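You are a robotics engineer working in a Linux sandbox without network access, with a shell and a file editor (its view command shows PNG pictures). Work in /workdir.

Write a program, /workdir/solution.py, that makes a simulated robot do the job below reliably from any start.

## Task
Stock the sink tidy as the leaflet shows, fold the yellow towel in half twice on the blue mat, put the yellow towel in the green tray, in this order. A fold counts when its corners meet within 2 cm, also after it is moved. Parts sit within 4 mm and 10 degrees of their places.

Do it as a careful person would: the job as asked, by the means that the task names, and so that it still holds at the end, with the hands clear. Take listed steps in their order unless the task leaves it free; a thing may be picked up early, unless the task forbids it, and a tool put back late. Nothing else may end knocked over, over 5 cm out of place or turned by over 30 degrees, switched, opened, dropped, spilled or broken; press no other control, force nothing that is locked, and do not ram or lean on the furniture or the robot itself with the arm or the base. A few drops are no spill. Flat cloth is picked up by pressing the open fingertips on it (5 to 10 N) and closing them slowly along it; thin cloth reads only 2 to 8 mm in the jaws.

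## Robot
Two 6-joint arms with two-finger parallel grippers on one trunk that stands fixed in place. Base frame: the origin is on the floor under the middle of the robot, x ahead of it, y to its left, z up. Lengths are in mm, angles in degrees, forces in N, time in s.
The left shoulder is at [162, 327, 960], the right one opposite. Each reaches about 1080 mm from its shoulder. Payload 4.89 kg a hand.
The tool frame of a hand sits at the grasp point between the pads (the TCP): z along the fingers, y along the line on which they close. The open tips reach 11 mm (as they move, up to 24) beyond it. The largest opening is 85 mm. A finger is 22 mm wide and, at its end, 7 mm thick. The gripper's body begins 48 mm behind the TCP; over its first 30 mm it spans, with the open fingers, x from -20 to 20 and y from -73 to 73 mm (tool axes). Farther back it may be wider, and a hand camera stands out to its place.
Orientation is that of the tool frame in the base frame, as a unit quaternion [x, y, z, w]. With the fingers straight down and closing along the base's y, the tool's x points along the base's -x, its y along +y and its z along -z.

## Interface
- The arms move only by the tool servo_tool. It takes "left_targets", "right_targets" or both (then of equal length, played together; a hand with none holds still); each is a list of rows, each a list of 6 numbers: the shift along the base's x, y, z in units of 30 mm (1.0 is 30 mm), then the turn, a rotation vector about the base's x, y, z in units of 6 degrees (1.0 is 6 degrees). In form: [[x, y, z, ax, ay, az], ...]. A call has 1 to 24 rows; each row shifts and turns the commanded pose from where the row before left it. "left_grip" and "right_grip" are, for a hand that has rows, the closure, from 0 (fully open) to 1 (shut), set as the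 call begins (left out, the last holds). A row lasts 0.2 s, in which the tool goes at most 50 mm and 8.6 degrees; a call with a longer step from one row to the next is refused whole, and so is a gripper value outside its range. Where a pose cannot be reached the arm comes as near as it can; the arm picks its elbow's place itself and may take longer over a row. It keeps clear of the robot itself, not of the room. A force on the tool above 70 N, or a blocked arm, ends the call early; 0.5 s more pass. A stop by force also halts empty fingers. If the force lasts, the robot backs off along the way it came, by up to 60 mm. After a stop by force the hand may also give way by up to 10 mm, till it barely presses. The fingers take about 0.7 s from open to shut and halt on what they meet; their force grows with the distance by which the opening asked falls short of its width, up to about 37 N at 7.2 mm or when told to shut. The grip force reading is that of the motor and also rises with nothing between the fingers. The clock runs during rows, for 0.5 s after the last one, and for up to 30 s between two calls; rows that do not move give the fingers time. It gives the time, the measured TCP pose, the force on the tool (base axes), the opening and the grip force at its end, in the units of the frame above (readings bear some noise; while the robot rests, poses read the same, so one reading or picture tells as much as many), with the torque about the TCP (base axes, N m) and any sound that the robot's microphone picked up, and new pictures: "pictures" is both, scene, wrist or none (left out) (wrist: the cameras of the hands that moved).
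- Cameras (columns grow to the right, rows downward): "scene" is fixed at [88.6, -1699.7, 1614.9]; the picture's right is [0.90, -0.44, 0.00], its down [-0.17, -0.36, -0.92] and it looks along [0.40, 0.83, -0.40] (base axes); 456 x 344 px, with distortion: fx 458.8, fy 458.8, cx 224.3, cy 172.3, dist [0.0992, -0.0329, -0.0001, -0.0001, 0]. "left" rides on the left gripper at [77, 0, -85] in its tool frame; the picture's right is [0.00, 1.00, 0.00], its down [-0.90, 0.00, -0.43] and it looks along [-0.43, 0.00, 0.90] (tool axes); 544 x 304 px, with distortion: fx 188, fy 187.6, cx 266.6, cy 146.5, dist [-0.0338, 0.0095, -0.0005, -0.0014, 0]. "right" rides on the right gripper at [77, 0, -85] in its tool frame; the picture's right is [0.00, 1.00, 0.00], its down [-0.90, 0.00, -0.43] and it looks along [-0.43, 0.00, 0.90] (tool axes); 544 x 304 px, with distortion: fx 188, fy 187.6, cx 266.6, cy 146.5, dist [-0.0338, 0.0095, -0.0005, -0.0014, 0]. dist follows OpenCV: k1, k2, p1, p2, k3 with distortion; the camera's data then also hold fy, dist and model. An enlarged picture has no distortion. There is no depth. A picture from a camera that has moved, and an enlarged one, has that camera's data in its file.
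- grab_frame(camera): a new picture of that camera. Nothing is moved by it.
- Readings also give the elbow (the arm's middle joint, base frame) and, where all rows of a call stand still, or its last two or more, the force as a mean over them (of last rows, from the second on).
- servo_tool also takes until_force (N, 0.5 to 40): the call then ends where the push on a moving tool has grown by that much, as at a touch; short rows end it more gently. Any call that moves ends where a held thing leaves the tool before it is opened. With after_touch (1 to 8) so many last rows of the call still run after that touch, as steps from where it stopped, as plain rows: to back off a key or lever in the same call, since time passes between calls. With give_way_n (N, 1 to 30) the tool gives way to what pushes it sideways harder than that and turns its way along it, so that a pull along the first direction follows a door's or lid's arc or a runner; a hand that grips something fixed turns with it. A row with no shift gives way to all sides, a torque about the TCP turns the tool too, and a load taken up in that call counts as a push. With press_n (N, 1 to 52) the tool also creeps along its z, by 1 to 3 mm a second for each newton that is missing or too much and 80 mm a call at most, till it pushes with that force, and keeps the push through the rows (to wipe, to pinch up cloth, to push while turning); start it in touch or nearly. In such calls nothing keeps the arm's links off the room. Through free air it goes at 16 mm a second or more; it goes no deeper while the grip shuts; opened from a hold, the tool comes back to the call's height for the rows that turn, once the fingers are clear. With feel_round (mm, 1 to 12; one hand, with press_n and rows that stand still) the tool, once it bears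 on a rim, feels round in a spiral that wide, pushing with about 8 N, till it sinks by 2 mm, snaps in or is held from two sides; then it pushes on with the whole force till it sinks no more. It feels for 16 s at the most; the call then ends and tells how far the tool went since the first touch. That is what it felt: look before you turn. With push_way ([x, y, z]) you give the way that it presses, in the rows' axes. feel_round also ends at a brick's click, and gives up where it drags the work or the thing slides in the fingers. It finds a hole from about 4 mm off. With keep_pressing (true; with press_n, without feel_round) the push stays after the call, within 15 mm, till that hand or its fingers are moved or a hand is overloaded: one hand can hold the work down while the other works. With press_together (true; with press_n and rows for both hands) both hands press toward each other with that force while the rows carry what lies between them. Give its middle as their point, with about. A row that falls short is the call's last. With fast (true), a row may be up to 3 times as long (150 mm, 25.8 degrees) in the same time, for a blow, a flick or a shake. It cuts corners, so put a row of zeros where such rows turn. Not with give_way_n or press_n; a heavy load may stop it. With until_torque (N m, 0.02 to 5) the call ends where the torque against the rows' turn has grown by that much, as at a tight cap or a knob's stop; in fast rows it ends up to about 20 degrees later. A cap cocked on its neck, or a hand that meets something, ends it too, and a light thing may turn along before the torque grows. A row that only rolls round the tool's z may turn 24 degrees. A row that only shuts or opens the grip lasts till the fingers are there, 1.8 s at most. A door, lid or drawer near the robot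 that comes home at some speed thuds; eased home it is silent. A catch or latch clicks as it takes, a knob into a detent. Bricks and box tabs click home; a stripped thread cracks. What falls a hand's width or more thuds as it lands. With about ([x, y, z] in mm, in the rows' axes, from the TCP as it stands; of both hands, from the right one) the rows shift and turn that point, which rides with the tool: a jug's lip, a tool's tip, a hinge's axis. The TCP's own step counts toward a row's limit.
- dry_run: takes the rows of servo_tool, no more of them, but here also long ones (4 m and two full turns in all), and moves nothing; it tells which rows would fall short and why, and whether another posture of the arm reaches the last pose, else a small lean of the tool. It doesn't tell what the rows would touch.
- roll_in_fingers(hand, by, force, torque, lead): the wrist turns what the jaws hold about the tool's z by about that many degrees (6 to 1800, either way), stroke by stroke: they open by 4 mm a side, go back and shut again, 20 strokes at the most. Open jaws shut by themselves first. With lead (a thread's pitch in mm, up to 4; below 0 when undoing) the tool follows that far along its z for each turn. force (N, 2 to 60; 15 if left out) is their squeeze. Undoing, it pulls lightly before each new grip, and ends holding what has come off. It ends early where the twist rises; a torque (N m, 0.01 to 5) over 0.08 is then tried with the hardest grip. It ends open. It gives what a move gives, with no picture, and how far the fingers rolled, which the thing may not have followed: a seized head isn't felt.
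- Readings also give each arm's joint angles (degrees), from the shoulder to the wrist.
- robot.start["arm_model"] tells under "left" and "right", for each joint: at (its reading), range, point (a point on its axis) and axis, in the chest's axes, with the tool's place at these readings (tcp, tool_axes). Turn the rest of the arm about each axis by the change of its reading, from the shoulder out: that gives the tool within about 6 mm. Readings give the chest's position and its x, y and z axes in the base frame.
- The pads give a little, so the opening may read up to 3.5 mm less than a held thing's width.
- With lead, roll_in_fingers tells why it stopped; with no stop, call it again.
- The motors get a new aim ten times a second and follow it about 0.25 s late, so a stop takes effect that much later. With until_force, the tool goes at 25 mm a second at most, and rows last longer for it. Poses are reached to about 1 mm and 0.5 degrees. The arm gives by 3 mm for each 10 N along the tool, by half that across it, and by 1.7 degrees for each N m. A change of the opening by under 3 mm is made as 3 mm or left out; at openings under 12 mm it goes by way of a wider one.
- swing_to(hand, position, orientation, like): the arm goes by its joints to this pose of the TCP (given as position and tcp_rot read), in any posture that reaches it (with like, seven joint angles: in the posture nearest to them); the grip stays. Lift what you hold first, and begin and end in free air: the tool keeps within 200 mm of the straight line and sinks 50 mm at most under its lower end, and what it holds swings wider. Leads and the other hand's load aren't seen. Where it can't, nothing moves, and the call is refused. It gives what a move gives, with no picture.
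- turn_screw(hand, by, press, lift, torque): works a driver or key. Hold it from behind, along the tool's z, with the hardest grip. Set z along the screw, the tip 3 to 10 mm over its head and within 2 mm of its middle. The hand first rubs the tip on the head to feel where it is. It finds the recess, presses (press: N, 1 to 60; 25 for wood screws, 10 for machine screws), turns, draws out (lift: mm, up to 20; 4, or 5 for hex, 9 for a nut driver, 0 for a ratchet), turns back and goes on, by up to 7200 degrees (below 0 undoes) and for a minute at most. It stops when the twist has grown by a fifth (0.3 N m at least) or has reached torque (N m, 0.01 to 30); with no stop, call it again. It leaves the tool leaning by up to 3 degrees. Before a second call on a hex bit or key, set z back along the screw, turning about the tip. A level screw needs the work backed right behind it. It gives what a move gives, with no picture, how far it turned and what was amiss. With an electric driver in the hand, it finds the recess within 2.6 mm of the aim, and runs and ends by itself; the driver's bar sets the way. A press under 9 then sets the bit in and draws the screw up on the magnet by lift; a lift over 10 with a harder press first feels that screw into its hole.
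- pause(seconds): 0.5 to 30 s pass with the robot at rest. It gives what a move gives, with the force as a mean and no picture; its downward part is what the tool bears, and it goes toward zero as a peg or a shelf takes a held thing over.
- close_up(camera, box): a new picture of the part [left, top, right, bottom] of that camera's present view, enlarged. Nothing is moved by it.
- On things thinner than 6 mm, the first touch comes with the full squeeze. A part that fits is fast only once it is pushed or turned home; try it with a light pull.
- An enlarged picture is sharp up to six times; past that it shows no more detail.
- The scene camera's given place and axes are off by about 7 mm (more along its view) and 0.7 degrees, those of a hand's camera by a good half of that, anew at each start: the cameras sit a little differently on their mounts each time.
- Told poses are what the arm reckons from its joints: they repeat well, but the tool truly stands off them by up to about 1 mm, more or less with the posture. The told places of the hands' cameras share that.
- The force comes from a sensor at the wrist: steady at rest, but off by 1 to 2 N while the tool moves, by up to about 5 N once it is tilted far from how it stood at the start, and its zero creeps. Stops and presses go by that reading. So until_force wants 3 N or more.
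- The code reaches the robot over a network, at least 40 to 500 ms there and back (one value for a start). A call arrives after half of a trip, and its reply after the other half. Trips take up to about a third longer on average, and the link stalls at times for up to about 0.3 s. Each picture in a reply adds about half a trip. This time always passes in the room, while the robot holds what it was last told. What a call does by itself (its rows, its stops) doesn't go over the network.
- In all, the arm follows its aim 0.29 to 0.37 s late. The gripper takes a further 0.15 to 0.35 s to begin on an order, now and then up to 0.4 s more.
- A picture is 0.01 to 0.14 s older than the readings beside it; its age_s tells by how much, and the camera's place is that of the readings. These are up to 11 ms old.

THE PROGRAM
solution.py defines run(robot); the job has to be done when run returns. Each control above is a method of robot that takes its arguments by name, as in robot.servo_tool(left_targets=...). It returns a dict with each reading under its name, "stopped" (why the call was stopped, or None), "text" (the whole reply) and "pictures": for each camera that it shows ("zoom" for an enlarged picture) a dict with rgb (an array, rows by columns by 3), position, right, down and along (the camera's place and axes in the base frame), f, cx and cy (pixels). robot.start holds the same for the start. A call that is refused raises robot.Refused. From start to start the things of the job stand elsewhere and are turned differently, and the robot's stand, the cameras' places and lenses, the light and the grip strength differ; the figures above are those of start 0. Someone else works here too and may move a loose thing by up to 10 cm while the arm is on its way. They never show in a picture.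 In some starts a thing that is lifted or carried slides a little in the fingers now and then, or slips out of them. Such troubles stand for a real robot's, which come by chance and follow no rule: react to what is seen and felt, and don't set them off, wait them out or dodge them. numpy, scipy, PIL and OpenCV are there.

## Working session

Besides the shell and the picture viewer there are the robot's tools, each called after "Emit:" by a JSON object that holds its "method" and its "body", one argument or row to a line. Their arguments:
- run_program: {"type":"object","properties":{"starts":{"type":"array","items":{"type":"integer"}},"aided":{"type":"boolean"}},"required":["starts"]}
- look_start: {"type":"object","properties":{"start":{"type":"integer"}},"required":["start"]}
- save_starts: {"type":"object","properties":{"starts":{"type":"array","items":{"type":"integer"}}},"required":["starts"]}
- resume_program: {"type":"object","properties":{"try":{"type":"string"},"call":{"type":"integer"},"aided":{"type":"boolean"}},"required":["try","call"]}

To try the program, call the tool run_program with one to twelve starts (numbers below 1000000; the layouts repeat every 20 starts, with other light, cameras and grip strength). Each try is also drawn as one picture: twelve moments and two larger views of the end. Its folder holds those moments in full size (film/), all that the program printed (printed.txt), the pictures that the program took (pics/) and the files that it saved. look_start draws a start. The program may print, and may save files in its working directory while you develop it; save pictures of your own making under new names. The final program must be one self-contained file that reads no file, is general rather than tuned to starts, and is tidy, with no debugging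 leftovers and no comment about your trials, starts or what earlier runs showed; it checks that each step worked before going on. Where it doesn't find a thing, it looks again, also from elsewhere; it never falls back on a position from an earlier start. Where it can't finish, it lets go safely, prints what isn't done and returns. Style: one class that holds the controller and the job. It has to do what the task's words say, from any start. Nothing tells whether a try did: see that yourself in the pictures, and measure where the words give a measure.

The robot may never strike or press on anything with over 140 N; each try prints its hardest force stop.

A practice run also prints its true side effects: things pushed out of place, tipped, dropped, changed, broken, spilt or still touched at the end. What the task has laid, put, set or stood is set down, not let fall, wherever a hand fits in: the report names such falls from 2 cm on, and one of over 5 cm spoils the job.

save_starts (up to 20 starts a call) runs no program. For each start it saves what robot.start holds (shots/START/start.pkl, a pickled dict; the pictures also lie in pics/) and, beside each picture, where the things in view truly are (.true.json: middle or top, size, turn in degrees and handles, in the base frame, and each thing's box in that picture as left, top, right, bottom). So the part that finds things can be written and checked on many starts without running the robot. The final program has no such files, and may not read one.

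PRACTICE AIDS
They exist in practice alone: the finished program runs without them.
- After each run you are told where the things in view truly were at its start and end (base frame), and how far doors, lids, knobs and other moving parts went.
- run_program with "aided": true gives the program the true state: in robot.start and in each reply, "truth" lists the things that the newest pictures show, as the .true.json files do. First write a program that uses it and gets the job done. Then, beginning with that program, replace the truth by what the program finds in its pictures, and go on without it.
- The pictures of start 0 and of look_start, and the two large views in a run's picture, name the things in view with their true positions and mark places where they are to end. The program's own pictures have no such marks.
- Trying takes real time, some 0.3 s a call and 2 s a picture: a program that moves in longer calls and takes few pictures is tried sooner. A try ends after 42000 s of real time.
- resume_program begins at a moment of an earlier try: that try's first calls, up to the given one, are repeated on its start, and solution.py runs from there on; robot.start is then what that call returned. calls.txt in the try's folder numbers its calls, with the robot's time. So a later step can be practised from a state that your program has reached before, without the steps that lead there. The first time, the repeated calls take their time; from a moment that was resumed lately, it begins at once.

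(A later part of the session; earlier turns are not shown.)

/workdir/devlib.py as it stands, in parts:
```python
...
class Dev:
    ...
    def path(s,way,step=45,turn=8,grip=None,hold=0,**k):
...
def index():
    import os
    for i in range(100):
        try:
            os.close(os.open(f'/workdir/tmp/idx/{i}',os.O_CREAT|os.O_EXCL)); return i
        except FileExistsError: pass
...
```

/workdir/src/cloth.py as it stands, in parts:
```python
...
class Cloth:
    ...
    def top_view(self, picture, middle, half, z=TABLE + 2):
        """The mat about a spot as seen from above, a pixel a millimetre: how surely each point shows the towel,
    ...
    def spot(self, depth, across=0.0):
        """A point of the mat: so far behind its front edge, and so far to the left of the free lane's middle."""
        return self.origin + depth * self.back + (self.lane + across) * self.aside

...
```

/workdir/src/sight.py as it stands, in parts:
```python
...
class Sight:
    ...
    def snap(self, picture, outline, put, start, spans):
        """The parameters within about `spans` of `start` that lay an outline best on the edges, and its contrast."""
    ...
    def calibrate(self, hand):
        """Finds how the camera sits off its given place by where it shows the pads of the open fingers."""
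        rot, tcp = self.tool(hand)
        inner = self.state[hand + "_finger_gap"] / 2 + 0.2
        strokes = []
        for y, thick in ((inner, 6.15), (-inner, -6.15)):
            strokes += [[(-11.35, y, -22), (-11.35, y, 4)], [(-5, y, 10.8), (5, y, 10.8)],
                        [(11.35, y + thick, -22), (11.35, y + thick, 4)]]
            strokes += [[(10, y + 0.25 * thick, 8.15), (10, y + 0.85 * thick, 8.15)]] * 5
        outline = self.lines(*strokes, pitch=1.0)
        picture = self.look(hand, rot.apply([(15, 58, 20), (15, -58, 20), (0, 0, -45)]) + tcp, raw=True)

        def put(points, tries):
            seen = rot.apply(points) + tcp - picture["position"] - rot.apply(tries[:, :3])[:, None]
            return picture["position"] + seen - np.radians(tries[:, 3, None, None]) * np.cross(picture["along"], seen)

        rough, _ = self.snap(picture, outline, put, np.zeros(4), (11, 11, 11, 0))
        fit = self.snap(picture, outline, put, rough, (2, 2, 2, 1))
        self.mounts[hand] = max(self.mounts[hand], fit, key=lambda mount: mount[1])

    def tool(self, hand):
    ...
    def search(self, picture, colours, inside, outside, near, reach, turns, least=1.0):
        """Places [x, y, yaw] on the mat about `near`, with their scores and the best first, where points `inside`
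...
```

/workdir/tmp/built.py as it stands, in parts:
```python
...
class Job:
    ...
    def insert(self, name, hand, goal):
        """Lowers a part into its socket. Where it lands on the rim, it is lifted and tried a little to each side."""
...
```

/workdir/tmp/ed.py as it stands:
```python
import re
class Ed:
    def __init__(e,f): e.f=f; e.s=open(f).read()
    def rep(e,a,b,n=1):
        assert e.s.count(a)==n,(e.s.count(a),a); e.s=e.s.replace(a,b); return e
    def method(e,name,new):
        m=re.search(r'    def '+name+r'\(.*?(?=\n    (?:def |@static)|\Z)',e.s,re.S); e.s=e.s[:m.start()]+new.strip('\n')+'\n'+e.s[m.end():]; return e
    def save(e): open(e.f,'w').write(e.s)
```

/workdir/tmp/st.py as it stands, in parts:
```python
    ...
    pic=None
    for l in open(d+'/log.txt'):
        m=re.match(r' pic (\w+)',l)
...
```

```bash
cd /workdir; sed -n 175,352p src/sight.py; cat > tmp/q1.py <<'E'
import sys,pickle,glob; sys.path[:0]=['/workdir','/workdir/src']
from dev6 import *
class J(Motion,Sight,Tidy,Cloth): pass
def load(f):
    D=pickle.load(open(glob.glob('/workdir/runs/'+f)[0],'rb')); j=J(); vars(j).update(D['me']); j.state=D['state']; return j,D['pic'],{t['name']:t for t in D['truth'] or []}
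if __name__=='__main__':
    j,p,T=load(sys.argv[1]); print(j.mounts,p['position'],p['f'],p['rgb'].shape,j.lane,j.spot(0))
    m=j.spot(60,20); t=j.top_view(p,m,240); im=(t*[255,80,255]).astype(np.uint8).copy()
    for c in T['yellow towel']['own_corners']: cv2.circle(im,tuple((np.array(c[:2])-m+240).astype(int)),3,(255,255,255),1)
    cv2.imwrite('/workdir/tmp/m.png',im)
E
python3 tmp/q1.py '063_start323/037*'
```

```text
        if picture["hand"] not in self.gains:
            rot, tcp = self.tool(picture["hand"])
            pads = [rot.apply([(11.4, side * 45.7, z) for z in range(-20, 5)]) + tcp for side in (1, -1)]
            match(FINGER, self.sample(picture["rgb"], self.project(picture, pads)), 0.035)
        mat = picture["rgb"][self.tint(picture, ["mat"]) > 0.8]
        if len(mat) > 5000:
            match(COLOURS["mat"][0], mat, 0.08)

    @staticmethod
    def ring(z, radius, ratio=None, middle=0.0):
        """The corners of a level circle, or of a rectangle that lies across the x axis."""
        if ratio:
            return np.array([(middle + i * ratio * radius, j * radius, z) for i, j in ((1, 1), (1, -1), (-1, -1), (-1, 1), (1, 1))])
        angles = np.linspace(0, 2 * np.pi, 25)
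        return np.c_[middle + radius * np.cos(angles), radius * np.sin(angles), z + 0 * angles]

    def search(self, picture, colours, inside, outside, near, reach, turns, least=1.0):
        """Places [x, y, yaw] on the mat about `near`, with their scores and the best first, where points `inside`
        show the colours and those `outside` don't. The share `least` of them should be in view."""
        layers = np.dstack([cv2.GaussianBlur(self.tint(picture, colours), (0, 0), 1.5), picture["clear"]])
        steps = np.arange(-reach, reach + 1, 4.0)
        tries = near + np.stack(np.meshgrid(steps, steps, turns), -1).reshape(-1, 3)
        tries = tries[(np.abs((tries[:, :2] - self.origin) @ np.c_[self.back, self.aside] - (205, 0)) < (215, 490)).all(1)]
        a, b = (np.vstack([self.sample(layers, self.project(picture, self.placed(points, some))).mean(1)
                           for some in np.array_split(tries, len(turns))]) for points in (inside, outside))
        scores = a[:, 0] / np.maximum(a[:, 1], least) - b[:, 0] / np.maximum(b[:, 1], 0.2)
        while True:
            best = tries[np.argmax(scores)]
            yield best, scores.max()
            scores[np.linalg.norm((tries - best)[:, :2], axis=1) < 7 + reach / 10] = -1

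    def part_outline(self, name, place, eye, foot):
        """Those edges of a part that are seen from `eye`, in the part's own frame."""
        ratio, profile = PARTS[name][1:3]
        eye = Rot.from_euler("z", -place[2], degrees=True).apply(eye - [*place[:2], 0])
        strokes = [self.ring(foot + z, r, ratio) for z, r in profile]
        if ratio:
            strokes += list(np.stack(strokes, 1)[:4])
        else:
            across = self.unit([eye[1], -eye[0], 0])
            strokes += [[side * r * across + [0, 0, foot + z] for z, r in profile] for side in (1, -1)]
        points, ways = self.lines(*strokes, pitch=2.5)
        rays = points + np.linspace(0.004, 0.6, 120)[:, None, None] * (eye - points)
        x, y, z = np.abs(rays).transpose(2, 0, 1)
        out = np.maximum(x / ratio, y) if ratio else np.hypot(x, y)
        seen = (out > np.interp(z - foot, *np.transpose(profile), right=-1) - 0.3).all(0)
        if foot == SEAT:
            seen &= ~((z < FOOT + PARTS[name][6]) & (out > max(r for _, r in profile) + 1)).any(0)
        return points[seen], ways[seen]

    def find_part(self, picture, name, near, reach, foot=FOOT):
        """The place [x, y, yaw] of an upright part, or None."""
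        colours, ratio, profile = PARTS[name][:3]
        wide = max(r for _, r in profile)
        top = max(z for z, r in profile if r == wide)
        levels = (12, 78) if name == "bottle" else (top,)
        inside = np.vstack([self.ring(foot + z, wide * k, ratio)[:-1:1 if ratio else 3] for z in levels for k in (0.5, 0.85)])
        outside = self.lines(self.ring(foot + top, wide + 9, ratio), pitch=6)[0][::1 if ratio else 2]
        toward = (picture["position"][:2] - near[:2]) @ np.c_[self.heading(near[2]), self.heading(near[2] + 90)]
        outside[outside[:, :2] @ toward > 0, 2] = foot
        turns = np.arange(-80, 91, 10) if ratio and reach > 20 else [0]
        fits = []
        for place, score in itertools.islice(self.search(picture, colours, inside, outside, near, reach, turns), 4):
            for span in (8, 2):
                outline = self.part_outline(name, place, picture["position"], foot)
                place, contrast = self.snap(picture, outline, self.placed, place, (span, span, 1.5 * span if ratio else 0))
            fits.append((score + 2 * contrast, place))
        merit, place = max(fits, key=lambda fit: fit[0])
        self.merit, self.pl = merit, place  # dev
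        return place if merit > 0.7 else None

    def tidy_outline(self):
        strokes = [self.ring(FOOT + 5, 34, 141 / 34)]
        for _, ratio, profile, _, _, middle, rim, _ in PARTS.values():
            wide = max(r for _, r in profile)
            for extra in (1.4, 4.7):
                strokes.append(self.ring(FOOT + rim, wide + extra, ratio and (wide * ratio + extra) / (wide + extra), middle))
        return self.lines(*strokes, pitch=3)

    def find_tidy(self, picture, near):
        """The place [x, y, yaw] of the tidy, with its x towards the bottle's socket, or None."""
        inside = np.array([(x, y, FOOT + 5) for x in np.linspace(-132, 132, 12) for y in (-28, 28)])
        outside = self.lines(self.ring(FOOT + 5, 42, 3.55), pitch=24)[0]
        place, score = next(self.search(picture, ("white", "glare"), inside, outside, near, 150, np.arange(-88, 90, 4), 0.8))
        outline = self.tidy_outline()
        along, across, turn = (a.reshape(-1, 1) for a in np.meshgrid(np.arange(-110, 111, 2), np.arange(-6, 7, 2), [-1.5, 0, 1.5]))
        shifts = np.c_[along * self.heading(place[2]) + across * self.heading(place[2] + 90), turn]
        fits = []
        for flip in (0, 180):
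            tries = place + shifts + [0, 0, flip]
            rough = tries[np.argmax(self.contrast(picture, outline, self.placed, tries, 1.2))]
            fits.append(self.snap(picture, outline, self.placed, rough, (3, 3, 1.5)))
        place, contrast = max(fits, key=lambda fit: fit[1])
        return place if score > 0.3 and contrast > 0.15 else None

    def view(self, hand, spot, height, yaw, gap=85.0):
        """Points a hand's camera at a spot on the table, with the fingertips about so high above it."""
        leans = np.arange(-24.0, 60, 4)[:, None] * self.unit(np.subtract(spot[:2], [60, 420 * SIDE[hand]]))
        poses = np.c_[np.tile([*spot[:2], TABLE + height, yaw], (len(leans), 1)), leans]
        rots = self.rotation(poses)
        eye, ray = rots.apply([77, 0, -109]), rots.apply([-0.258, 0, 0.966])
        poses[:, :2] -= eye[:, :2] + ray[:, :2] * ((height + eye[:, 2]) / np.maximum(-ray[:, 2], 0.3))[:, None]
        free, slack = self.room(hand, poses, gap)
        other = np.tile(self.where(OTHER[hand]), (len(poses), 1))
        apart = self.apart(*((poses, other) if hand == "left" else (other, poses)), gap)
        cost = np.degrees(np.arccos(-ray[:, 2])) + np.linalg.norm(leans, axis=1)
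        cost += 4 * np.maximum(0, 20 - np.min([free, slack, apart], 0))
        self.travel(hand, poses[np.argmin(cost)], gap)

    def survey(self):
        """Looks over the table from high up and maps its colours. Finds the mat and the two trays on it."""
        cell, corner = 4.0, np.array([100.0, -1100.0])
        grid = np.dstack([*np.meshgrid(np.arange(330) * cell + corner[0], np.arange(520) * cell + corner[1]),
                          np.full((520, 330), TABLE)])
        names = (["mat"], ["green", "moss"], ["brown", "pink"])
        total, weight = np.zeros((*grid.shape[:2], len(names) + 1)), np.zeros((*grid.shape[:2], 1))
        self.move({hand: [np.r_[self.where(hand)[:2], 1120, self.where(hand)[3:]]] for hand in HANDS}, gap=85)
        for count, (x, y, lean) in enumerate(((530, -50, -10), (660, -50, 18), (640, 200, 10), (640, -300, 10))):
            self.move({hand: [self.pose((x, y + 250 * SIDE[hand]), 1130, 0, (lean, 0))] for hand in HANDS}, rest=1)
            for hand in HANDS:
                if count == 0:
                    self.calibrate(hand)
                picture = self.look(hand)
                self.balance(picture)
                layers = np.dstack([self.tint(picture, colours) for colours in names] + [picture["rgb"].mean(-1, np.float32)])
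                pixels = self.project(picture, grid)
                share = (self.sample(picture["clear"], pixels) / np.linalg.norm((grid - picture["position"]) / 500, axis=-1) ** 4)[..., None]
                seen = self.sample(layers, pixels)
                seen[..., 1] = np.minimum(seen[..., 1], self.sample(layers, self.project(picture, grid + 26 * UP))[..., 1])
                total += share * seen
                weight += share
            mat, green, brown, light = np.moveaxis(total / np.maximum(weight, 1e-9), -1, 0)
            box = self.patch(self.within_mat(mat > 0.5, grid), grid, 1500, join=True)
            if count == 0 or box is None:
                continue
            middle, angle, (long, wide) = box
            along, across = self.heading(angle), self.heading(angle + 90)
            u, v = (grid[..., :2] - middle) @ along, (grid[..., :2] - middle) @ across
            on_mat = (np.abs(u) < long / 2 + 10) & (np.abs(v) < wide / 2 + 10)
            trays = [self.patch(cv2.dilate(colour * on_mat, np.ones((2, 2))) > 0.5, grid, 500) for colour in (green, brown)]
            if all(trays):
                break
        else:
            raise Trouble("the mat with its two trays was not found")
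        beyond = [light[(np.abs(u) < long / 2) & (np.abs(side * v - wide / 2 - 130) < 80) & (weight[..., 0] > 0)] for side in (1, -1)]
        side = middle @ across if abs(middle @ across) > 400 else np.median(beyond[0]) - np.median(beyond[1])
        self.back = across * np.sign(side)
        self.aside = np.array([-self.back[1], self.back[0]])
        self.origin = middle - self.back * wide / 2
        for k, (depth, height) in enumerate(((425, 60), (450, 120), (480, 190), (510, 270))):
            self.blocks[k] = (self.origin + self.back * (depth + 150), self.bearing(self.back), (300, 1200), TABLE + height)
        self.blocks["green tray"] = (*trays[0], TABLE + 28)
        self.blocks["brown tray"] = (*trays[1], TABLE + 12)

    def within_mat(self, mask, grid):
        """That part of a map's mask which a frame of the mat's size holds most of."""
        edges, best = np.arange(-1800, 1800, 4.0), np.zeros_like(mask)
        for angle in range(180):
            inside = mask
            for way, size in ((self.heading(angle + 90), 488), (self.heading(angle), 980)):
                run = grid[..., :2] @ way
                start = edges[np.convolve(np.histogram(run[inside], edges)[0], np.ones(size // 4), "valid").argmax()]
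                inside = inside & (run >= start) & (run < start + size)
            best = inside if inside.sum() > best.sum() else best
        return best

    @staticmethod
    def patch(mask, grid, least, join=False):
        """The rectangle (middle, direction, size) round a map's largest patch, or round all that are large."""
        mask = cv2.morphologyEx(mask.astype(np.uint8), cv2.MORPH_OPEN, np.ones((3, 3)))
        _, labels, stats, _ = cv2.connectedComponentsWithStats(mask)
        areas = np.r_[0, stats[1:, cv2.CC_STAT_AREA]]
        if areas.max() < least:
            return None
        chosen = areas >= (areas.max() / 20 if join else areas.max())
        middle, size, angle = cv2.minAreaRect(grid[chosen[labels]][:, :2].astype(np.float32))
        return np.array(middle), angle + 90 * (size[1] > size[0]), (max(size), min(size))
{'left': (array([ 14.3,  -7.6, -17.3,   1. ]), np.float32(0.37388846)), 'right': (array([-4. ,  3.2,  2.5,  0.2]), np.float32(0.6389341))} [ 576.8 -160.8 1120.7] 277.0 (307, 544, 3) -15.0 [ 729.2 -230.3]
```

View /workdir/tmp/m.png

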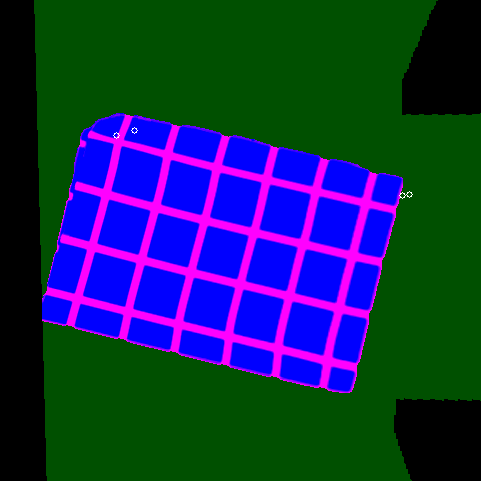

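```bash
cd /workdir; cat > tmp/q2.py <<'E'
from q1 import *
import os
class R: pass
for d in sorted(glob.glob('/workdir/runs/06[0-3]_start*')):
    o=[]
    for f in sorted(glob.glob(d+'/*calibrate*.pkl')):
        j,p,T=load(f[14:]); h=p['hand']; j.mounts={h:(np.zeros(4),-1)}; j.look=lambda *a,**k:p
        j.calibrate(h); m,c=j.mounts[h]; o.append(f"{h[0]}{os.path.basename(f)[:3]}:{np.round(m[:3]).astype(int).tolist()} {c:.2f}".replace(', ',','))
    print(d[14:].replace('_start','/'),' '.join(o))
E
cd tmp; python3 q2.py | cut -c1-200
```

```text
060/260 l001:[0,1,0] 0.62 r003:[-2,0,1] 0.56 l007:[0,3,0] 0.56
060/261 l001:[2,1,-2] 0.67 r003:[-2,-3,1] 0.70 l007:[3,1,-2] 0.60
060/262 l001:[2,2,-4] 0.62 r003:[3,-1,-2] 0.57 l007:[1,2,-3] 0.51
060/263 l001:[0,4,1] 0.62 r003:[-3,1,-3] 0.54 r007:[-4,1,-3] 0.54
060/265 l001:[2,3,-9] 0.49 r003:[-3,-3,0] 0.67 l007:[7,0,-15] 0.30
060/266 l001:[5,0,-2] 0.47 r003:[7,1,-3] 0.40 r007:[8,0,-3] 0.42
060/267 l001:[-3,-3,3] 0.60 r003:[1,0,-3] 0.71 l007:[-3,-2,3] 0.53
060/271 l001:[-1,6,2] 0.65 r003:[1,4,-9] 0.59 l007:[-1,5,1] 0.50
060/273 l001:[3,2,-5] 0.43 r003:[0,0,-2] 0.60 l007:[1,2,-5] 0.47
060/275 l001:[2,2,-9] 0.79 r003:[2,-4,0] 0.62 l007:[2,4,-8] 0.54
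060/276 l001:[3,3,0] 0.56 r003:[2,1,1] 0.65 l007:[2,3,0] 0.56
060/278 l001:[2,-4,-2] 0.57 r003:[1,-3,-3] 0.59 r007:[1,-2,-3] 0.60
061/280 l001:[-1,2,4] 0.53 r003:[0,-2,-6] 0.66 l007:[-1,2,4] 0.64
061/281 l001:[-3,-2,4] 0.49 r003:[1,1,-1] 0.47 l007:[-3,-2,4] 0.66
061/282 l001:[4,1,-1] 0.66 r003:[1,2,-3] 0.58 l007:[4,1,-2] 0.62
061/283 l001:[1,2,4] 0.53 r003:[-1,1,-3] 0.63 r007:[-1,0,-2] 0.63
061/285 l001:[1,-1,-3] 0.56 r003:[3,1,0] 0.65 l007:[1,-2,-3] 0.65
061/286 l001:[3,1,-3] 0.59 r003:[1,-1,2] 0.60 r007:[1,-2,2] 0.63
061/287 l001:[-4,1,2] 0.73 r003:[-3,3,1] 0.57 l007:[-1,-2,-4] 0.48
061/291 l001:[3,-1,-4] 0.81 r003:[-2,1,2] 0.72 l007:[2,-1,-3] 0.70
061/293 l001:[0,4,-2] 0.46 r003:[2,0,-6] 0.57 l007:[0,4,-2] 0.57
061/295 l001:[2,0,-2] 0.70 r003:[-1,1,-4] 0.76
061/296 l001:[0,4,1] 0.75 r003:[6,-2,-4] 0.66 l007:[0,4,1] 0.69
061/298 l001:[-1,3,1] 0.57 r003:[-3,2,-2] 0.59 r007:[-3,2,-2] 0.65
062/300 l001:[4,-1,-5] 0.48 r003:[0,4,0] 0.49 l007:[9,1,-9] 0.36 l013:[4,0,-5] 0.55 l024:[4,0,-5] 0.55 l027:[4,0,-5] 0.56 l031:[4,0,-5] 0.56 l039:[4,0,-5] 0.69
062/301 l001:[20,14,-20] 0.28 r003:[1,2,-3] 0.64 l007:[10,10,-8] 0.26 l009:[20,15,-14] 0.25 l011:[-4,3,9] 0.49 l013:[-4,3,10] 0.51
062/302 l001:[-2,1,0] 0.71 r003:[-1,-1,-2] 0.58 l007:[-2,1,0] 0.46 l024:[-2,1,-1] 0.70
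062/303 l001:[3,2,0] 0.63 r003:[-1,3,-1] 0.63 r007:[-2,3,-2] 0.59 r013:[-2,3,-1] 0.58 r028:[-2,3,-1] 0.66
062/305 l001:[-4,-1,1] 0.50 r003:[2,5,-9] 0.66 l007:[12,5,-20] 0.21 l013:[7,11,-5] 0.22 l027:[-4,-2,0] 0.62
062/306 l001:[1,-3,-4] 0.54 r003:[-2,1,-4] 0.41 r007:[1,3,-10] 0.24 r015:[1,3,-10] 0.23 r021:[2,3,-10] 0.25 r027:[1,4,-11] 0.23 r043:[-3,1,-4] 0.52
062/307 l001:[9,0,-4] 0.66 r003:[-3,0,1] 0.55 l007:[9,0,-5] 0.52 l024:[9,0,-5] 0.61
062/311 l001:[5,-4,-6] 0.52 r003:[2,0,-1] 0.48 l007:[5,-4,-6] 0.52 l021:[5,-4,-7] 0.56 l024:[5,-4,-7] 0.53 l032:[5,-5,-7] 0.69
062/313 l001:[-4,-2,-1] 0.71 r003:[-3,0,5] 0.79 l007:[-4,-2,-1] 0.52 l021:[-4,-2,-1] 0.50 l030:[-4,-2,-1] 0.50 l035:[-4,-2,-1] 0.62
062/315 l001:[-5,-1,3] 0.59 r003:[-5,-3,3] 0.70 l007:[-5,-1,3] 0.41 l024:[-5,-1,3] 0.53
062/316 l001:[-3,1,3] 0.64 r003:[-6,0,-1] 0.61 l007:[-2,1,3] 0.54 l024:[-2,1,2] 0.66
062/318 l001:[7,-3,-5] 0.57 r003:[-2,-1,4] 0.55 r007:[-1,-1,4] 0.56 r024:[-1,-1,4] 0.57
063/320 l001:[6,-5,-6] 0.39 r003:[-5,1,2] 0.57 l007:[6,-5,-6] 0.46 l024:[6,-5,-6] 0.52
063/322 l001:[4,-2,0] 0.54 r003:[-3,-2,-3] 0.61 l007:[3,-2,1] 0.50 l024:[3,-2,0] 0.62
063/323 l001:[14,-8,-17] 0.37 r003:[-5,2,3] 0.56 r007:[-4,3,3] 0.54 r024:[-4,3,3] 0.64
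063/324 l001:[-4,2,5] 0.57 r003:[-2,-1,3] 0.66 l007:[-3,2,5] 0.51 l013:[-4,2,5] 0.51 l027:[-3,2,4] 0.55
063/325 l001:[3,2,-6] 0.46 r003:[-4,2,5] 0.44 l007:[4,1,-5] 0.46 l016:[3,2,-5] 0.47 l027:[3,1,-6] 0.54
063/326 l001:[6,-7,-7] 0.58 r003:[-3,-1,-2] 0.66 r007:[-3,-1,-1] 0.60 r023:[-3,0,-2] 0.59 r028:[-3,0,-2] 0.68
063/328 l001:[2,2,4] 0.61 r003:[0,-1,-1] 0.61 l007:[6,5,-2] 0.39 l024:[2,1,3] 0.72
063/329 l001:[0,-4,-1] 0.61 r003:[-6,0,0] 0.60 l007:[0,-4,-1] 0.55 l022:[0,-4,-1] 0.56 l027:[0,-4,-2] 0.70
063/331 l001:[-2,-1,3] 0.59 r003:[-4,1,-1] 0.71 l007:[-3,-1,3] 0.47 l024:[-2,-1,3] 0.58
063/333 l001:[-10,3,13] 0.56 r003:[4,-1,-2] 0.70 l007:[-10,3,12] 0.50 l024:[-6,-1,5] 0.37
063/335 l001:[4,0,2] 0.53 r003:[-6,3,-5] 0.69 l007:[4,1,2] 0.48 l024:[4,0,2] 0.59
063/338 l001:[-1,2,-4] 0.60 r003:[-1,0,7] 0.47 r007:[18,10,-20] 0.21 r010:[-2,0,7] 0.48 r012:[-2,0,7] 0.47 r014:[-2,0,7] 0.49 r017:[17,10,-19] 0.21 r019:[-2,0,7] 0.47 r021:[2,2,2] 0.33 r024:[-2,0,7] 0
```

```bash
cd /workdir; python3 - <<'E'
import sys; sys.path.insert(0,'tmp')
from ed import Ed
Ed('src/sight.py').rep('''        rough, _ = self.snap(picture, outline, put, np.zeros(4), (11, 11, 11, 0))
        fit = self.snap(picture, outline, put, rough, (2, 2, 2, 1))
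        self.mounts[hand] = max(self.mounts[hand], fit, key=lambda mount: mount[1])
''','''        roughs = [self.snap(picture, outline, put, np.zeros(4), (span, span, span, 0))[0] for span in (3, 6, 11)]
        fits = [self.snap(picture, outline, put, rough, (2, 2, 2, 1)) for rough in roughs]
        self.mounts[hand] = max(self.mounts[hand], *fits, key=lambda mount: mount[1] - np.linalg.norm(mount[0]) / 200)
''').save()
E
cd tmp; sed -i "s#glob.glob('/workdir/runs/06\[0-3\]_start\*')#[x for s in sys.argv[1:] for x in glob.glob('/workdir/runs/*_start'+s) if x[14:17]>='060']#" q2.py; time python3 q2.py 265 287 300 301 305 306 323 328 333 338| cut -c1-200
```

```text
060/265 l001:[2,3,-10] 0.49 r003:[-3,-3,0] 0.67 l007:[3,2,-10] 0.40
061/287 l001:[-4,1,2] 0.73 r003:[-3,3,1] 0.57 l007:[-4,1,3] 0.70
062/300 l001:[4,-1,-5] 0.48 r003:[0,4,0] 0.49 l007:[4,0,-5] 0.55 l013:[4,0,-5] 0.55 l024:[4,0,-6] 0.55 l027:[4,0,-5] 0.56 l031:[4,0,-5] 0.56 l039:[4,0,-5] 0.69
062/301 l001:[0,6,3] 0.33 r003:[1,2,-3] 0.64 l007:[-4,2,9] 0.40 l009:[-4,3,9] 0.52 l011:[-4,3,9] 0.49 l013:[-4,3,10] 0.51
062/305 l001:[-4,-1,1] 0.50 r003:[2,5,-9] 0.66 l007:[-4,-1,1] 0.48 l013:[-4,-1,1] 0.48 l027:[-4,-2,0] 0.62
062/306 l001:[1,-3,-4] 0.54 r003:[-2,0,-4] 0.41 r007:[-3,1,-4] 0.39 r015:[-3,1,-5] 0.38 r021:[-2,1,-5] 0.40 r027:[-3,0,-4] 0.38 r043:[-3,1,-4] 0.52
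063/323 l001:[-7,2,11] 0.51 r003:[-5,2,3] 0.56 r007:[-4,3,3] 0.54 r024:[-4,3,2] 0.64
063/328 l001:[2,2,4] 0.61 r003:[0,-1,-1] 0.61 l007:[2,2,4] 0.57 l024:[2,1,3] 0.72
063/333 l001:[-10,3,13] 0.56 r003:[4,-1,-2] 0.70 l007:[-10,3,12] 0.50 l024:[-6,-1,5] 0.37
063/338 l001:[-1,2,-4] 0.60 r003:[-1,-1,7] 0.47 r007:[2,4,0] 0.36 r010:[-2,0,7] 0.48 r012:[-2,0,7] 0.47 r014:[-2,0,7] 0.49 r017:[-2,0,7] 0.48 r019:[-2,0,7] 0.47 r021:[2,2,2] 0.33 r024:[-2,0,7] 0.47 r0
real	0m47.650s
user	0m42.100s
sys	0m10.011s
```

```bash
cd /workdir; cat > tmp/q3.py <<'E'
from q1 import *
import re,ast
for d in sorted(glob.glob('/workdir/runs/063_start*')):
    L=open(d+'/log.txt').read()
    if 'VARIANT' not in L: continue
    L=L[L.index('VARIANT'):].splitlines(); f=sorted(glob.glob(d+'/*find_quad*'))[-1]; j,p,T=load(f[14:])
    sh=[ast.literal_eval(re.search(r"\{.*?\}",l).group(0))['r'] for l in L if 'mv shove' in l][:3]
    S=[np.array(ast.literal_eval(re.search(r"\[\[.*?\]\]",l).group(0))) for l in L if l.startswith('SHEET')][:2]
    Q=[np.array(ast.literal_eval(re.search(r"\[\[.*?\]\]",l).group(0))) for l in L if l.startswith('QUAD')][:2]
    w=lambda q:((np.array(q[:2])-j.spot(0))@np.c_[j.back,j.aside])
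    a,b=w(sh[0]),w(sh[1]); c=S[1][1]; un=BRINK-np.hypot(BRINK-c[0],c[2])*(1+0.1*(c[2]<-15))
    e=Q[1][0][:2]-Q[1][1][:2]; sl=np.arctan2(-e[0],e[1]); ax=np.array([np.cos(sl),np.sin(sl)])
    print(d[-3:],'start',a.round(),'end',b.round(),sh[0][3:],'c1',c,'un',round(un),'slant',round(np.degrees(sl)),'len',round((b-[un,c[1]])@ax),'gap',round((b-Q[1][1][:2])@ax),'before',round((a-Q[0][1][:2])@ax))
E
cd tmp; python3 q3.py
```

```text
320 start [223. -59.] end [156. -86.] [112, 0, 0] c1 [ -39 -123  -10] un -41 slant 1 len 197 gap -5 before 10
322 start [236. -94.] end [154. -76.] [-102, 0, 0] c1 [ -37 -141   -8] un -39 slant 11 len 201 gap 4 before 16
324 start [240. -82.] end [ 141. -100.] [-80, 0, 0] c1 [ -33 -150  -33] un -58 slant 5 len 203 gap 4 before 10
325 start [216. -64.] end [164. -80.] [-73, 0, 0] c1 [ -34 -113   -3] un -34 slant -2 len 198 gap 2 before 10
326 start [238. -90.] end [149. -66.] [-15, 0, 0] c1 [ -36 -136  -18] un -46 slant 15 len 207 gap 7 before 14
328 start [223. -52.] end [148. -83.] [112, 0, 0] c1 [ -38 -121  -29] un -57 slant 1 len 205 gap 2 before 10
329 start [219. -70.] end [151. -98.] [112, 0, 0] c1 [ -38 -126  -27] un -55 slant -1 len 206 gap 1 before 8
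333 start [231. -68.] end [154. -61.] [84, 0, 0] c1 [ -32 -135   -7] un -34 slant 12 len 198 gap -7 before 16
335 start [215. -79.] end [162. -83.] [-86, 0, 0] c1 [ -35 -127   -7] un -36 slant 2 len 200 gap 6 before 15
338 start [217. -75.] end [ 152. -101.] [21, 0, 0] c1 [ -34 -126  -31] un -57 slant -1 len 209 gap 9 before 10
```

```bash
cd /workdir; cat tmp/fake3.py; cat tmp/ed.py; cat > tmp/q4.py <<'E'
from q1 import *
for s in sys.argv[1:]:
    last=None
    for f in sorted(glob.glob(f'/workdir/runs/{s}/*.pkl')):
        j,p,T=load(f[14:]); t=T.get('linen tray')
        if t:
            c=np.round(t['top'][:2]).tolist()
            if c!=last: print(f[14:],c); last=c
E
cd tmp; python3 q4.py 063_start335 063_start333 063_start325 063_start322
```

```text
# kinematic check of the cloth pipeline
import sys; sys.path[:0]=['/workdir','/workdir/src']
from cloth import *
import pickle,os
LAY=pickle.load(open('/workdir/tmp/layouts.pkl','rb'))
I=lambda a: np.round(a).astype(int).tolist()
class F(Motion,Sight,Cloth):
    def __init__(s,n,var=0):
        L=s.L=LAY[n]; s.var=var; short=n in(3,6,18); t=L['white sink tidy']; c=np.array(t['centre'][:2]); side=-s.heading(t['yaw']); g=L['linen tray']
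        s.C=np.array(L['yellow towel']['own_corners'])
        s.back=np.array([0,1.]) if short else np.array([1.,0]); s.aside=np.array([-s.back[1],s.back[0]]); s.origin=np.array([715,-230.]) if short else np.array([620,L['yellow towel']['centre'][1]+13])
        s.blocks={'brown tray':(c+side*50,t['yaw'],(190,330),752),'tidy':(c,t['yaw'],(64,282),766),'soap':(c-s.heading(t['yaw']+90)*88,t['yaw'],(48,80),793),'brush':(c+s.heading(t['yaw']+90)*46,t['yaw'],(47,47),812),'bottle':(c+s.heading(t['yaw']+90)*110,t['yaw'],(46,46),880),'green tray':(np.array(g['top'][:2]),g['yaw']+90,(272,207),768)}
        for k,(d,h) in enumerate(((425,60),(450,120),(480,190),(510,270))): s.blocks[k]=(s.origin+s.back*(d+150),s.bearing(s.back),(300,1200),TABLE+h)
        s.Q={h:s.pose((430,470*SIDE[h]),1090) for h in HANDS}; s.state={h+k:v for h in HANDS for k,v in (('_finger_gap',3),('_grasp_force',30),('_ft_force',[0,0,0]),('_wrist_torque',[0,0,0]))}; s.bad=[]; s.t=0; s.nc=0; s.no=0; s.all=[]
    def where(s,h): return s.Q[h].copy()
    def servo(s,**k):
        s.t+=0.8+0.2*max(len(v) for v in k.values() if isinstance(v,list))
        for h in HANDS:
            if h+'_targets' in k:
                r=np.sum(k[h+'_targets'],0); s.Q[h]=s.Q[h]+[*(r[:3]*30+TIP*np.radians(6)*np.array([-r[4],r[3],0])),0,-r[4]*6,r[3]*6]
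                s.state[h+'_ft_force']=[0,0,10*('press_n' in k)]
        return {'stopped':None}
    def move(s,ways,step=46,gap=None,rest=0,until_force=None,**k):
        if until_force: ways={h:[s.Q[h]+(w[0]-s.Q[h])*.55] for h,w in ways.items()}
        P=s.spread(ways,step); n=len(next(iter(P.values()))); g=gap if gap is not None else 4 if sys._getframe(2).f_code.co_name=='glide' else 30; s.t+=0.2*(n+rest)+0.6
        w=[(h[0],I([x.min() for x in s.room(h,P[h],g)])) for h in P]; ap=s.apart(*[P[h] if h in P else np.repeat(s.where(h)[None],n,0) for h in HANDS],g).min()
        f=sys._getframe(1); who=[]
        while f.f_code.co_name not in('fold_towel','<module>'): who.append(f.f_code.co_name); f=f.f_back
        why=[]
        for h in P:
            B,R,_=s.arm(h,P[h],g); keep=s.blocks
            for k in keep:
                s.blocks={k:keep[k]}; d=(s.distance(B[:,:-10])-R[:-10]).min(0)
                if d.min()<3: why.append((h[0],k,int(d.argmin())))
            s.blocks=keep
        rec=('/'.join(who[::-1][-3:]),{h[0]:I(ways[h][-1]) for h in ways},[x[1] for x in w],round(ap),why); s.all.append(rec)
        if (min(min(x[1]) for x in w)<3 and not(who[0]=='scoop' and not why and w[0][1][1]>3)) or ap<5: s.bad.append(rec)
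        for h in ways: s.Q[h]=np.array(ways[h][-1]); s.state[h+'_ft_force']=[0,0,0]
    def look(s,*a,**k): return None
    def calibrate(s,h): pass
    variant=eval(os.environ.get('V','0,56'))
    def snap(s,*a): return (0,0),1
    def lies_at(s,*a): return False
    def look_down(s,*a): return None
    def find_corners(s,p,m,half):
        b=s.bearing(s.back); return [(1.7,np.r_[s.C[1,:2],b+161,b+249])]
    def tips_of(s,*a): return [(s.C[0,:2],s.bearing(s.back)+4,60)] 
    def shove(s,hand,point,shift):
        super().shove(hand,point,shift); c,n=s.heading(-18); s.P=(s.P-point)@np.array([[c,n],[-n,c]])+point+shift; s.P+=s.back*(-52-s.depth(s.P[0]))

    def sight_tail(s,tail,way): return {h:p+way for h,p in tail.items()},0
    def find_outlines(s,hand,m,reach,whole=0):
        f=sys._getframe(2); who=f.f_code.co_name; s.no+=1
        box=lambda lo,hi,r,l: np.array([s.spot(*p) for p in ((lo,r),(lo,l),(hi,l),(hi,r))])
        if who=='flatten':
            s.nc+=1; s.P=box(0,225,-145,145) if s.nc>1 or not s.var else box(0,225,-145,115)
            if s.nc==2: s.P=box(70,300,-145,145)
        elif who=='jut_out' and f.f_locals['_']==0 if who=='jut_out' and isinstance(f.f_locals.get('_'),int) else False:
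            c,n=s.heading(SLANT); s.P=np.array([s.spot(*p) for p in np.array([(0,-145),(0,145*(f.f_locals['side']>0)),(200,145*(f.f_locals['side']>0)),(200,-145)])@np.array([[c,n],[-n,c]])+[-19.5,0]])
        elif who!='jut_out': s.P=box(0,200,0,140)
        r=s.lines(s.P[[0,1,2,3,0]],pitch=1)[0]
        if who=='jut_out': s.clear=getattr(s,'clear',[])+[round(s.distance(np.c_[r,np.full(len(r),742)]).min())]
        return [r]

    pass

    def find_end(s,hand,near,*a): return near,0

    def find_tip(s,hand,near,way,reach=40,chord=22):
        if chord==30: return s.tips_of()[0]
        d,a,f=[(110,-80,60),(160,-90,95),(70,-50,20),(150,-55,130)][s.var]
        return (s.spot(d,a),s.bearing(s.back)+f,90) if reach in(82,25) else (near,0,90)
    def find_tray(s,hand): s.look_over(hand,s.blocks['green tray'][0],280)
if __name__=='__main__':
  for a in sys.argv[1:]:
    n,var=map(int,(a+':0').split(':')[:2]); d=F(n,var); d.fold_towel(); d.put_in_tray()
    strip=np.array([[*d.spot(x,y),0] for x in range(0,301,25) for y in (-145,145)])
    if 1: print(a,'lane',I(d.spot(140)),'free',round(d.distance(strip).min()),'t',round(d.t),d.clear,round(d.plan_carry('right',-1,d.variant[0])[0]))
    for b in (d.all if a.endswith(':v') else d.bad): print('    ',*b)
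import re
class Ed:
    def __init__(e,f): e.f=f; e.s=open(f).read()
    def rep(e,a,b,n=1):
        assert e.s.count(a)==n,(e.s.count(a),a); e.s=e.s.replace(a,b); return e
    def method(e,name,new):
        m=re.search(r'    def '+name+r'\(.*?(?=\n    (?:def |@static)|\Z)',e.s,re.S); e.s=e.s[:m.start()]+new.strip('\n')+'\n'+e.s[m.end():]; return e
    def save(e): open(e.f,'w').write(e.s)
063_start335/001_calibratel.pkl [882.0, -304.0]
063_start335/040_find_trayr.pkl [891.0, -332.0]
063_start333/001_calibratel.pkl [801.0, -421.0]
063_start325/001_calibratel.pkl [819.0, -537.0]
063_start322/001_calibratel.pkl [798.0, -419.0]
```

```bash
cd /workdir; cat src/tidy.py; grep -nE "^(TOOK|SEATED|the |FAIL|part|  *!)" runs/063_start338/log.txt | head -20 | cut -c1-220
```

```text
from sight import *


class Tidy:
    def socket(self, name):
        return np.r_[self.tidy[:2] + PARTS[name][5] * self.heading(self.tidy[2]), self.tidy[2]]

    def note_part(self, name, place, foot=FOOT):
        ratio, profile = PARTS[name][1:3]
        wide = 2 * max(r for _, r in profile)
        self.parts[name] = place
        if name not in self.homes or abs((place - self.tidy)[:2] @ self.heading(self.tidy[2] + 90)) > 55:
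            self.homes[name] = place
        self.blocks[name] = (place[:2], place[2], (wide * (ratio or 0.9), wide * (1 if ratio else 0.9)), foot + profile[-1][0])

    def note_tidy(self, place):
        self.tidy = place
        self.blocks["tidy"] = (place[:2], place[2], (282, 64), FOOT + 22)
        self.blocks["tall socket"] = (self.socket("bottle")[:2], place[2], (50, 50), FOOT + 37)

    def overview(self, hand, stocked):
        """Finds the tidy and the parts that are not yet in it."""
        middle, angle = self.blocks["brown tray"][:2]
        yaw = min((angle + 180 * k for k in range(-2, 3)), key=lambda a: abs(a - self.bearing(self.back)))
        for shift, height in ((0, 280), (-50, 350), (50, 350)):
            self.view(hand, middle + shift * self.heading(yaw), height, yaw)
            self.calibrate(hand)
            picture = self.look(hand, self.ring(FOOT, 230) + [*middle, 0])
            tidy = self.find_tidy(picture, np.r_[middle, yaw])
            if tidy is None:
                continue
            self.note_tidy(tidy)
            places = {name: self.find_part(picture, name, np.r_[middle, tidy[2]], 250) for name in PARTS if name not in stocked}
            for name, place in places.items():
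                if place is not None:
                    self.note_part(name, place)
            if all(place is not None for place in places.values()):
                return
        raise Trouble("the tidy or one of its parts was not found")

    def grip_pose(self, name, place, turn, pitch, foot=FOOT):
        yaw = place[2] + turn
        q = self.pose(place, foot + PARTS[name][3] + 10 + 5 * np.sin(np.radians(pitch)), yaw, pitch * self.heading(yaw))
        q[:3] += 10 * self.rotation(q).apply(UP)
        return q

    def plan_grip(self, name, hands):
        """The hand, its turn against the part and its pitch that best reach both the part and its socket."""
        ratio, width = PARTS[name][1], PARTS[name][4]
        self.blocks.pop(name, None)
        place, socket = self.parts[name], self.socket(name)
        place[2] = socket[2] + ((place[2] - socket[2] + 90) % 180 - 90 if ratio else 0)
        plans = []
        for hand in hands:
            for turn in range(-360, 361, 180 if ratio else 30):
                for pitch in range(0, 37, 6):
                    poses = np.array([self.grip_pose(name, spot, turn, pitch, FOOT + rise)
                                      for spot, rises in ((place, (0, 75)), (socket, (7, 75))) for rise in rises])
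                    free, slack = self.room(hand, poses, width + 14)
                    cost = pitch + 3 * max(0, 15 - slack.min()) + 3 * max(0, 6 - free.min()) + abs(poses[0, 3] - self.where(hand)[3]) / 12
                    plans.append((cost + 12 * (turn % 180 > 0), hand, turn, pitch))
        self.note_part(name, place)
        return min(plans)

    def see_socket(self, name, picture):
        """Sights the tidy anew, from close above a socket."""
        socket = self.socket(name)
        points, ways = self.tidy_outline()
        points = points - [PARTS[name][5], 0, 0]
        seen = self.sample(picture["clear"], self.project(picture, self.placed(points, socket)))[0] > 0.5
        place, contrast = self.snap(picture, (points[seen], ways[seen]), self.placed, socket, (4, 4, 0.4))
        if contrast < 0.17 or np.linalg.norm((place - socket)[:2]) > 6.5:
            raise Trouble("the tidy is no longer where it was")
        self.note_tidy(np.r_[place[:2] - PARTS[name][5] * self.heading(place[2]), place[2]])

    def close_look(self, hand, place):
        return self.look(hand, np.vstack([self.ring(z, 65) + [*place[:2], 0] for z in (FOOT, FOOT + 60)]))

    def take(self, name, hand):
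        """Grips a part. Returns the turn and the pitch of the hand."""
        profile, height, width = PARTS[name][2:5]
        opening = width + 18
        for _ in range(4):
            _, _, turn, pitch = self.plan_grip(name, [hand])
            aim = self.parts[name]
            self.travel(hand, self.grip_pose(name, aim, turn, pitch, FOOT + profile[-1][0] - height + 14), opening)
            place = self.find_part(self.close_look(hand, aim), name, aim, 12)
            if place is None:
                raise Trouble(f"the {name} is no longer where it was")
            self.note_part(name, place)
            if np.linalg.norm((place - aim)[:2]) < 6:
                break
        else:
            raise Trouble(f"the {name} could not be sighted")
        del self.blocks[name]
        self.grip(name, hand, self.grip_pose(name, place, turn, pitch))
        return turn, pitch

    def grip(self, name, hand, goal):
        width = PARTS[name][4]
        self.move({hand: [np.r_[goal[:2], self.where(hand)[2] - 8, goal[3:]]]}, gap=width + 18)
        self.must(self.move({hand: [goal]}, step=5, until_force=8))
        self.jaws([hand], width - (12 if name == "block" else 7), rows=7)
        if self.state[hand + "_finger_gap"] > width + 3 or self.state[hand + "_grasp_force"] < 3:
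            raise Trouble(f"the {name} was not gripped")

    def carry(self, name, hand, turn, pitch, start, end):
        """Carries a gripped part low over the other things, from one place to above another."""
        footprint = self.lines(self.ring(0, max(r for _, r in PARTS[name][2]), PARTS[name][1]), pitch=8)[0]
        under = self.placed(footprint, np.linspace(start, end, 20))
        high = FOOT + PARTS[name][6] + 9
        while self.distance(under + high * UP).min() < 7:
            high += 4
        self.must(self.move({hand: [self.grip_pose(name, spot, turn, pitch, high) for spot in (start, end)]}, step=25, rest=1))

    def lower(self, hand, goal):
        """Lowers a gripped part till it stands. Returns how far above its goal that is."""
        if not self.move({hand: [goal + [0, 0, 22, 0, 0, 0]]}, step=8, until_force=5):
            self.move({hand: [goal - [0, 0, 2, 0, 0, 0]]}, step=3, until_force=4)
        return self.where(hand)[2] - goal[2]

    def insert(self, name, hand, goal):
        """Lowers a part into its socket. Where it lands on the rim, it is lifted and tried a little to each side."""
        rim, lead = PARTS[name][6:]
        axes, lift = np.array([self.heading(goal[3]), self.heading(goal[3] + 90)]), 0
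        for shift in ((0, 0), (2, 0), (-2, 0), (0, 2), (0, -2), (4, 0), (-4, 0), (2, 3), (2, -3), (-2, 3), (-2, -3)):
            aim, now = goal + [*np.add(shift, (lead, 0)) @ axes, 0, 0, 0, 0], self.where(hand) + [0, 0, lift, 0, 0, 0]
            self.move({hand: [now] * (lift > 0) + [np.r_[aim[:2], now[2], aim[3:]]]})
            if self.lower(hand, aim) < rim - 12:
                return
            lift = 7
        raise Trouble(f"the {name} does not go into its socket")

    def leave(self, name, hand):
        profile, height, width = PARTS[name][2:5]
        self.jaws([hand], width + 10)
        self.move({hand: [self.where(hand) + [0, 0, profile[-1][0] - height + 16, 0, 0, 0]]}, step=25, rest=1)

    def put_back(self, name, hand, turn, pitch):
        """Stands the gripped part where it stood before."""
        self.carry(name, hand, turn, pitch, self.socket(name), self.homes[name])
        self.lower(hand, self.grip_pose(name, self.homes[name], turn, pitch, TABLE))
        self.leave(name, hand)

    def put(self, name, hand, turn, pitch):
        """Sets the gripped part into its socket, or back where it stood if that fails."""
        held = self.state[hand + "_finger_gap"]
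        self.carry(name, hand, turn, pitch, self.parts[name], self.socket(name))
        if self.state[hand + "_finger_gap"] < held - 3 or self.state[hand + "_grasp_force"] < 2:
            raise Trouble(f"the {name} slipped out of the fingers")
        try:
            picture = self.close_look(hand, self.socket(name))
            foot = FOOT + self.where(hand)[2] - self.grip_pose(name, self.tidy, turn, pitch)[2]
            body = np.vstack([self.ring(foot + z, r + 2, PARTS[name][1]) for z, r in PARTS[name][2]])
            self.hide(picture, self.placed(body, self.socket(name))[0])
            self.see_socket(name, picture)
            self.insert(name, hand, self.grip_pose(name, self.socket(name), turn, pitch, SEAT))
        except Trouble:
            self.put_back(name, hand, turn, pitch)
            raise
        self.leave(name, hand)
        if not self.seated(name, hand):
            self.grip(name, hand, self.grip_pose(name, self.socket(name), turn, pitch, SEAT + 3))
            self.put_back(name, hand, turn, pitch)
            raise Trouble(f"the {name} sat askew")

    def seated(self, name, hand):
        picture = self.close_look(hand, self.socket(name))
        place = self.find_part(picture, name, self.socket(name), 12, SEAT)
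        return place is not None and np.linalg.norm((place - self.socket(name))[:2]) < 6.8

    def stock_tidy(self):
        hand = "left" if self.back[0] > 0.5 or self.back[1] < 0 else "right"
        self.park(OTHER[hand])
        self.overview(hand, [])
        stocked = []
        for name in PARTS:
            for attempt in range(5):
                try:
                    if attempt:
                        self.overview(hand, stocked)
                    self.put(name, hand, *self.take(name, hand))
                    break
                except Trouble as trouble:
                    print(trouble)
                    self.jaws([hand], PARTS[name][4] + 18)
            else:
                raise Trouble(f"the {name} is not in the tidy")
            self.note_part(name, self.socket(name), SEAT)
            stocked.append(name)
        self.park(hand)
30:TOOK bottle (0, 0) 42.5 15.3
31:   ! 30.5 stopped in row 5 (right hand): the held thing left the tool; the comma []
170:FAIL Trouble('the bottle is not in the tidy') Traceback (most recent call last):
209:   ! 168.1 stopped in row 14 (right hand): the force on the tool changed by as mu []
308:FAIL Trouble("the towel's corner was not gripped") Traceback (most recent call last):
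```

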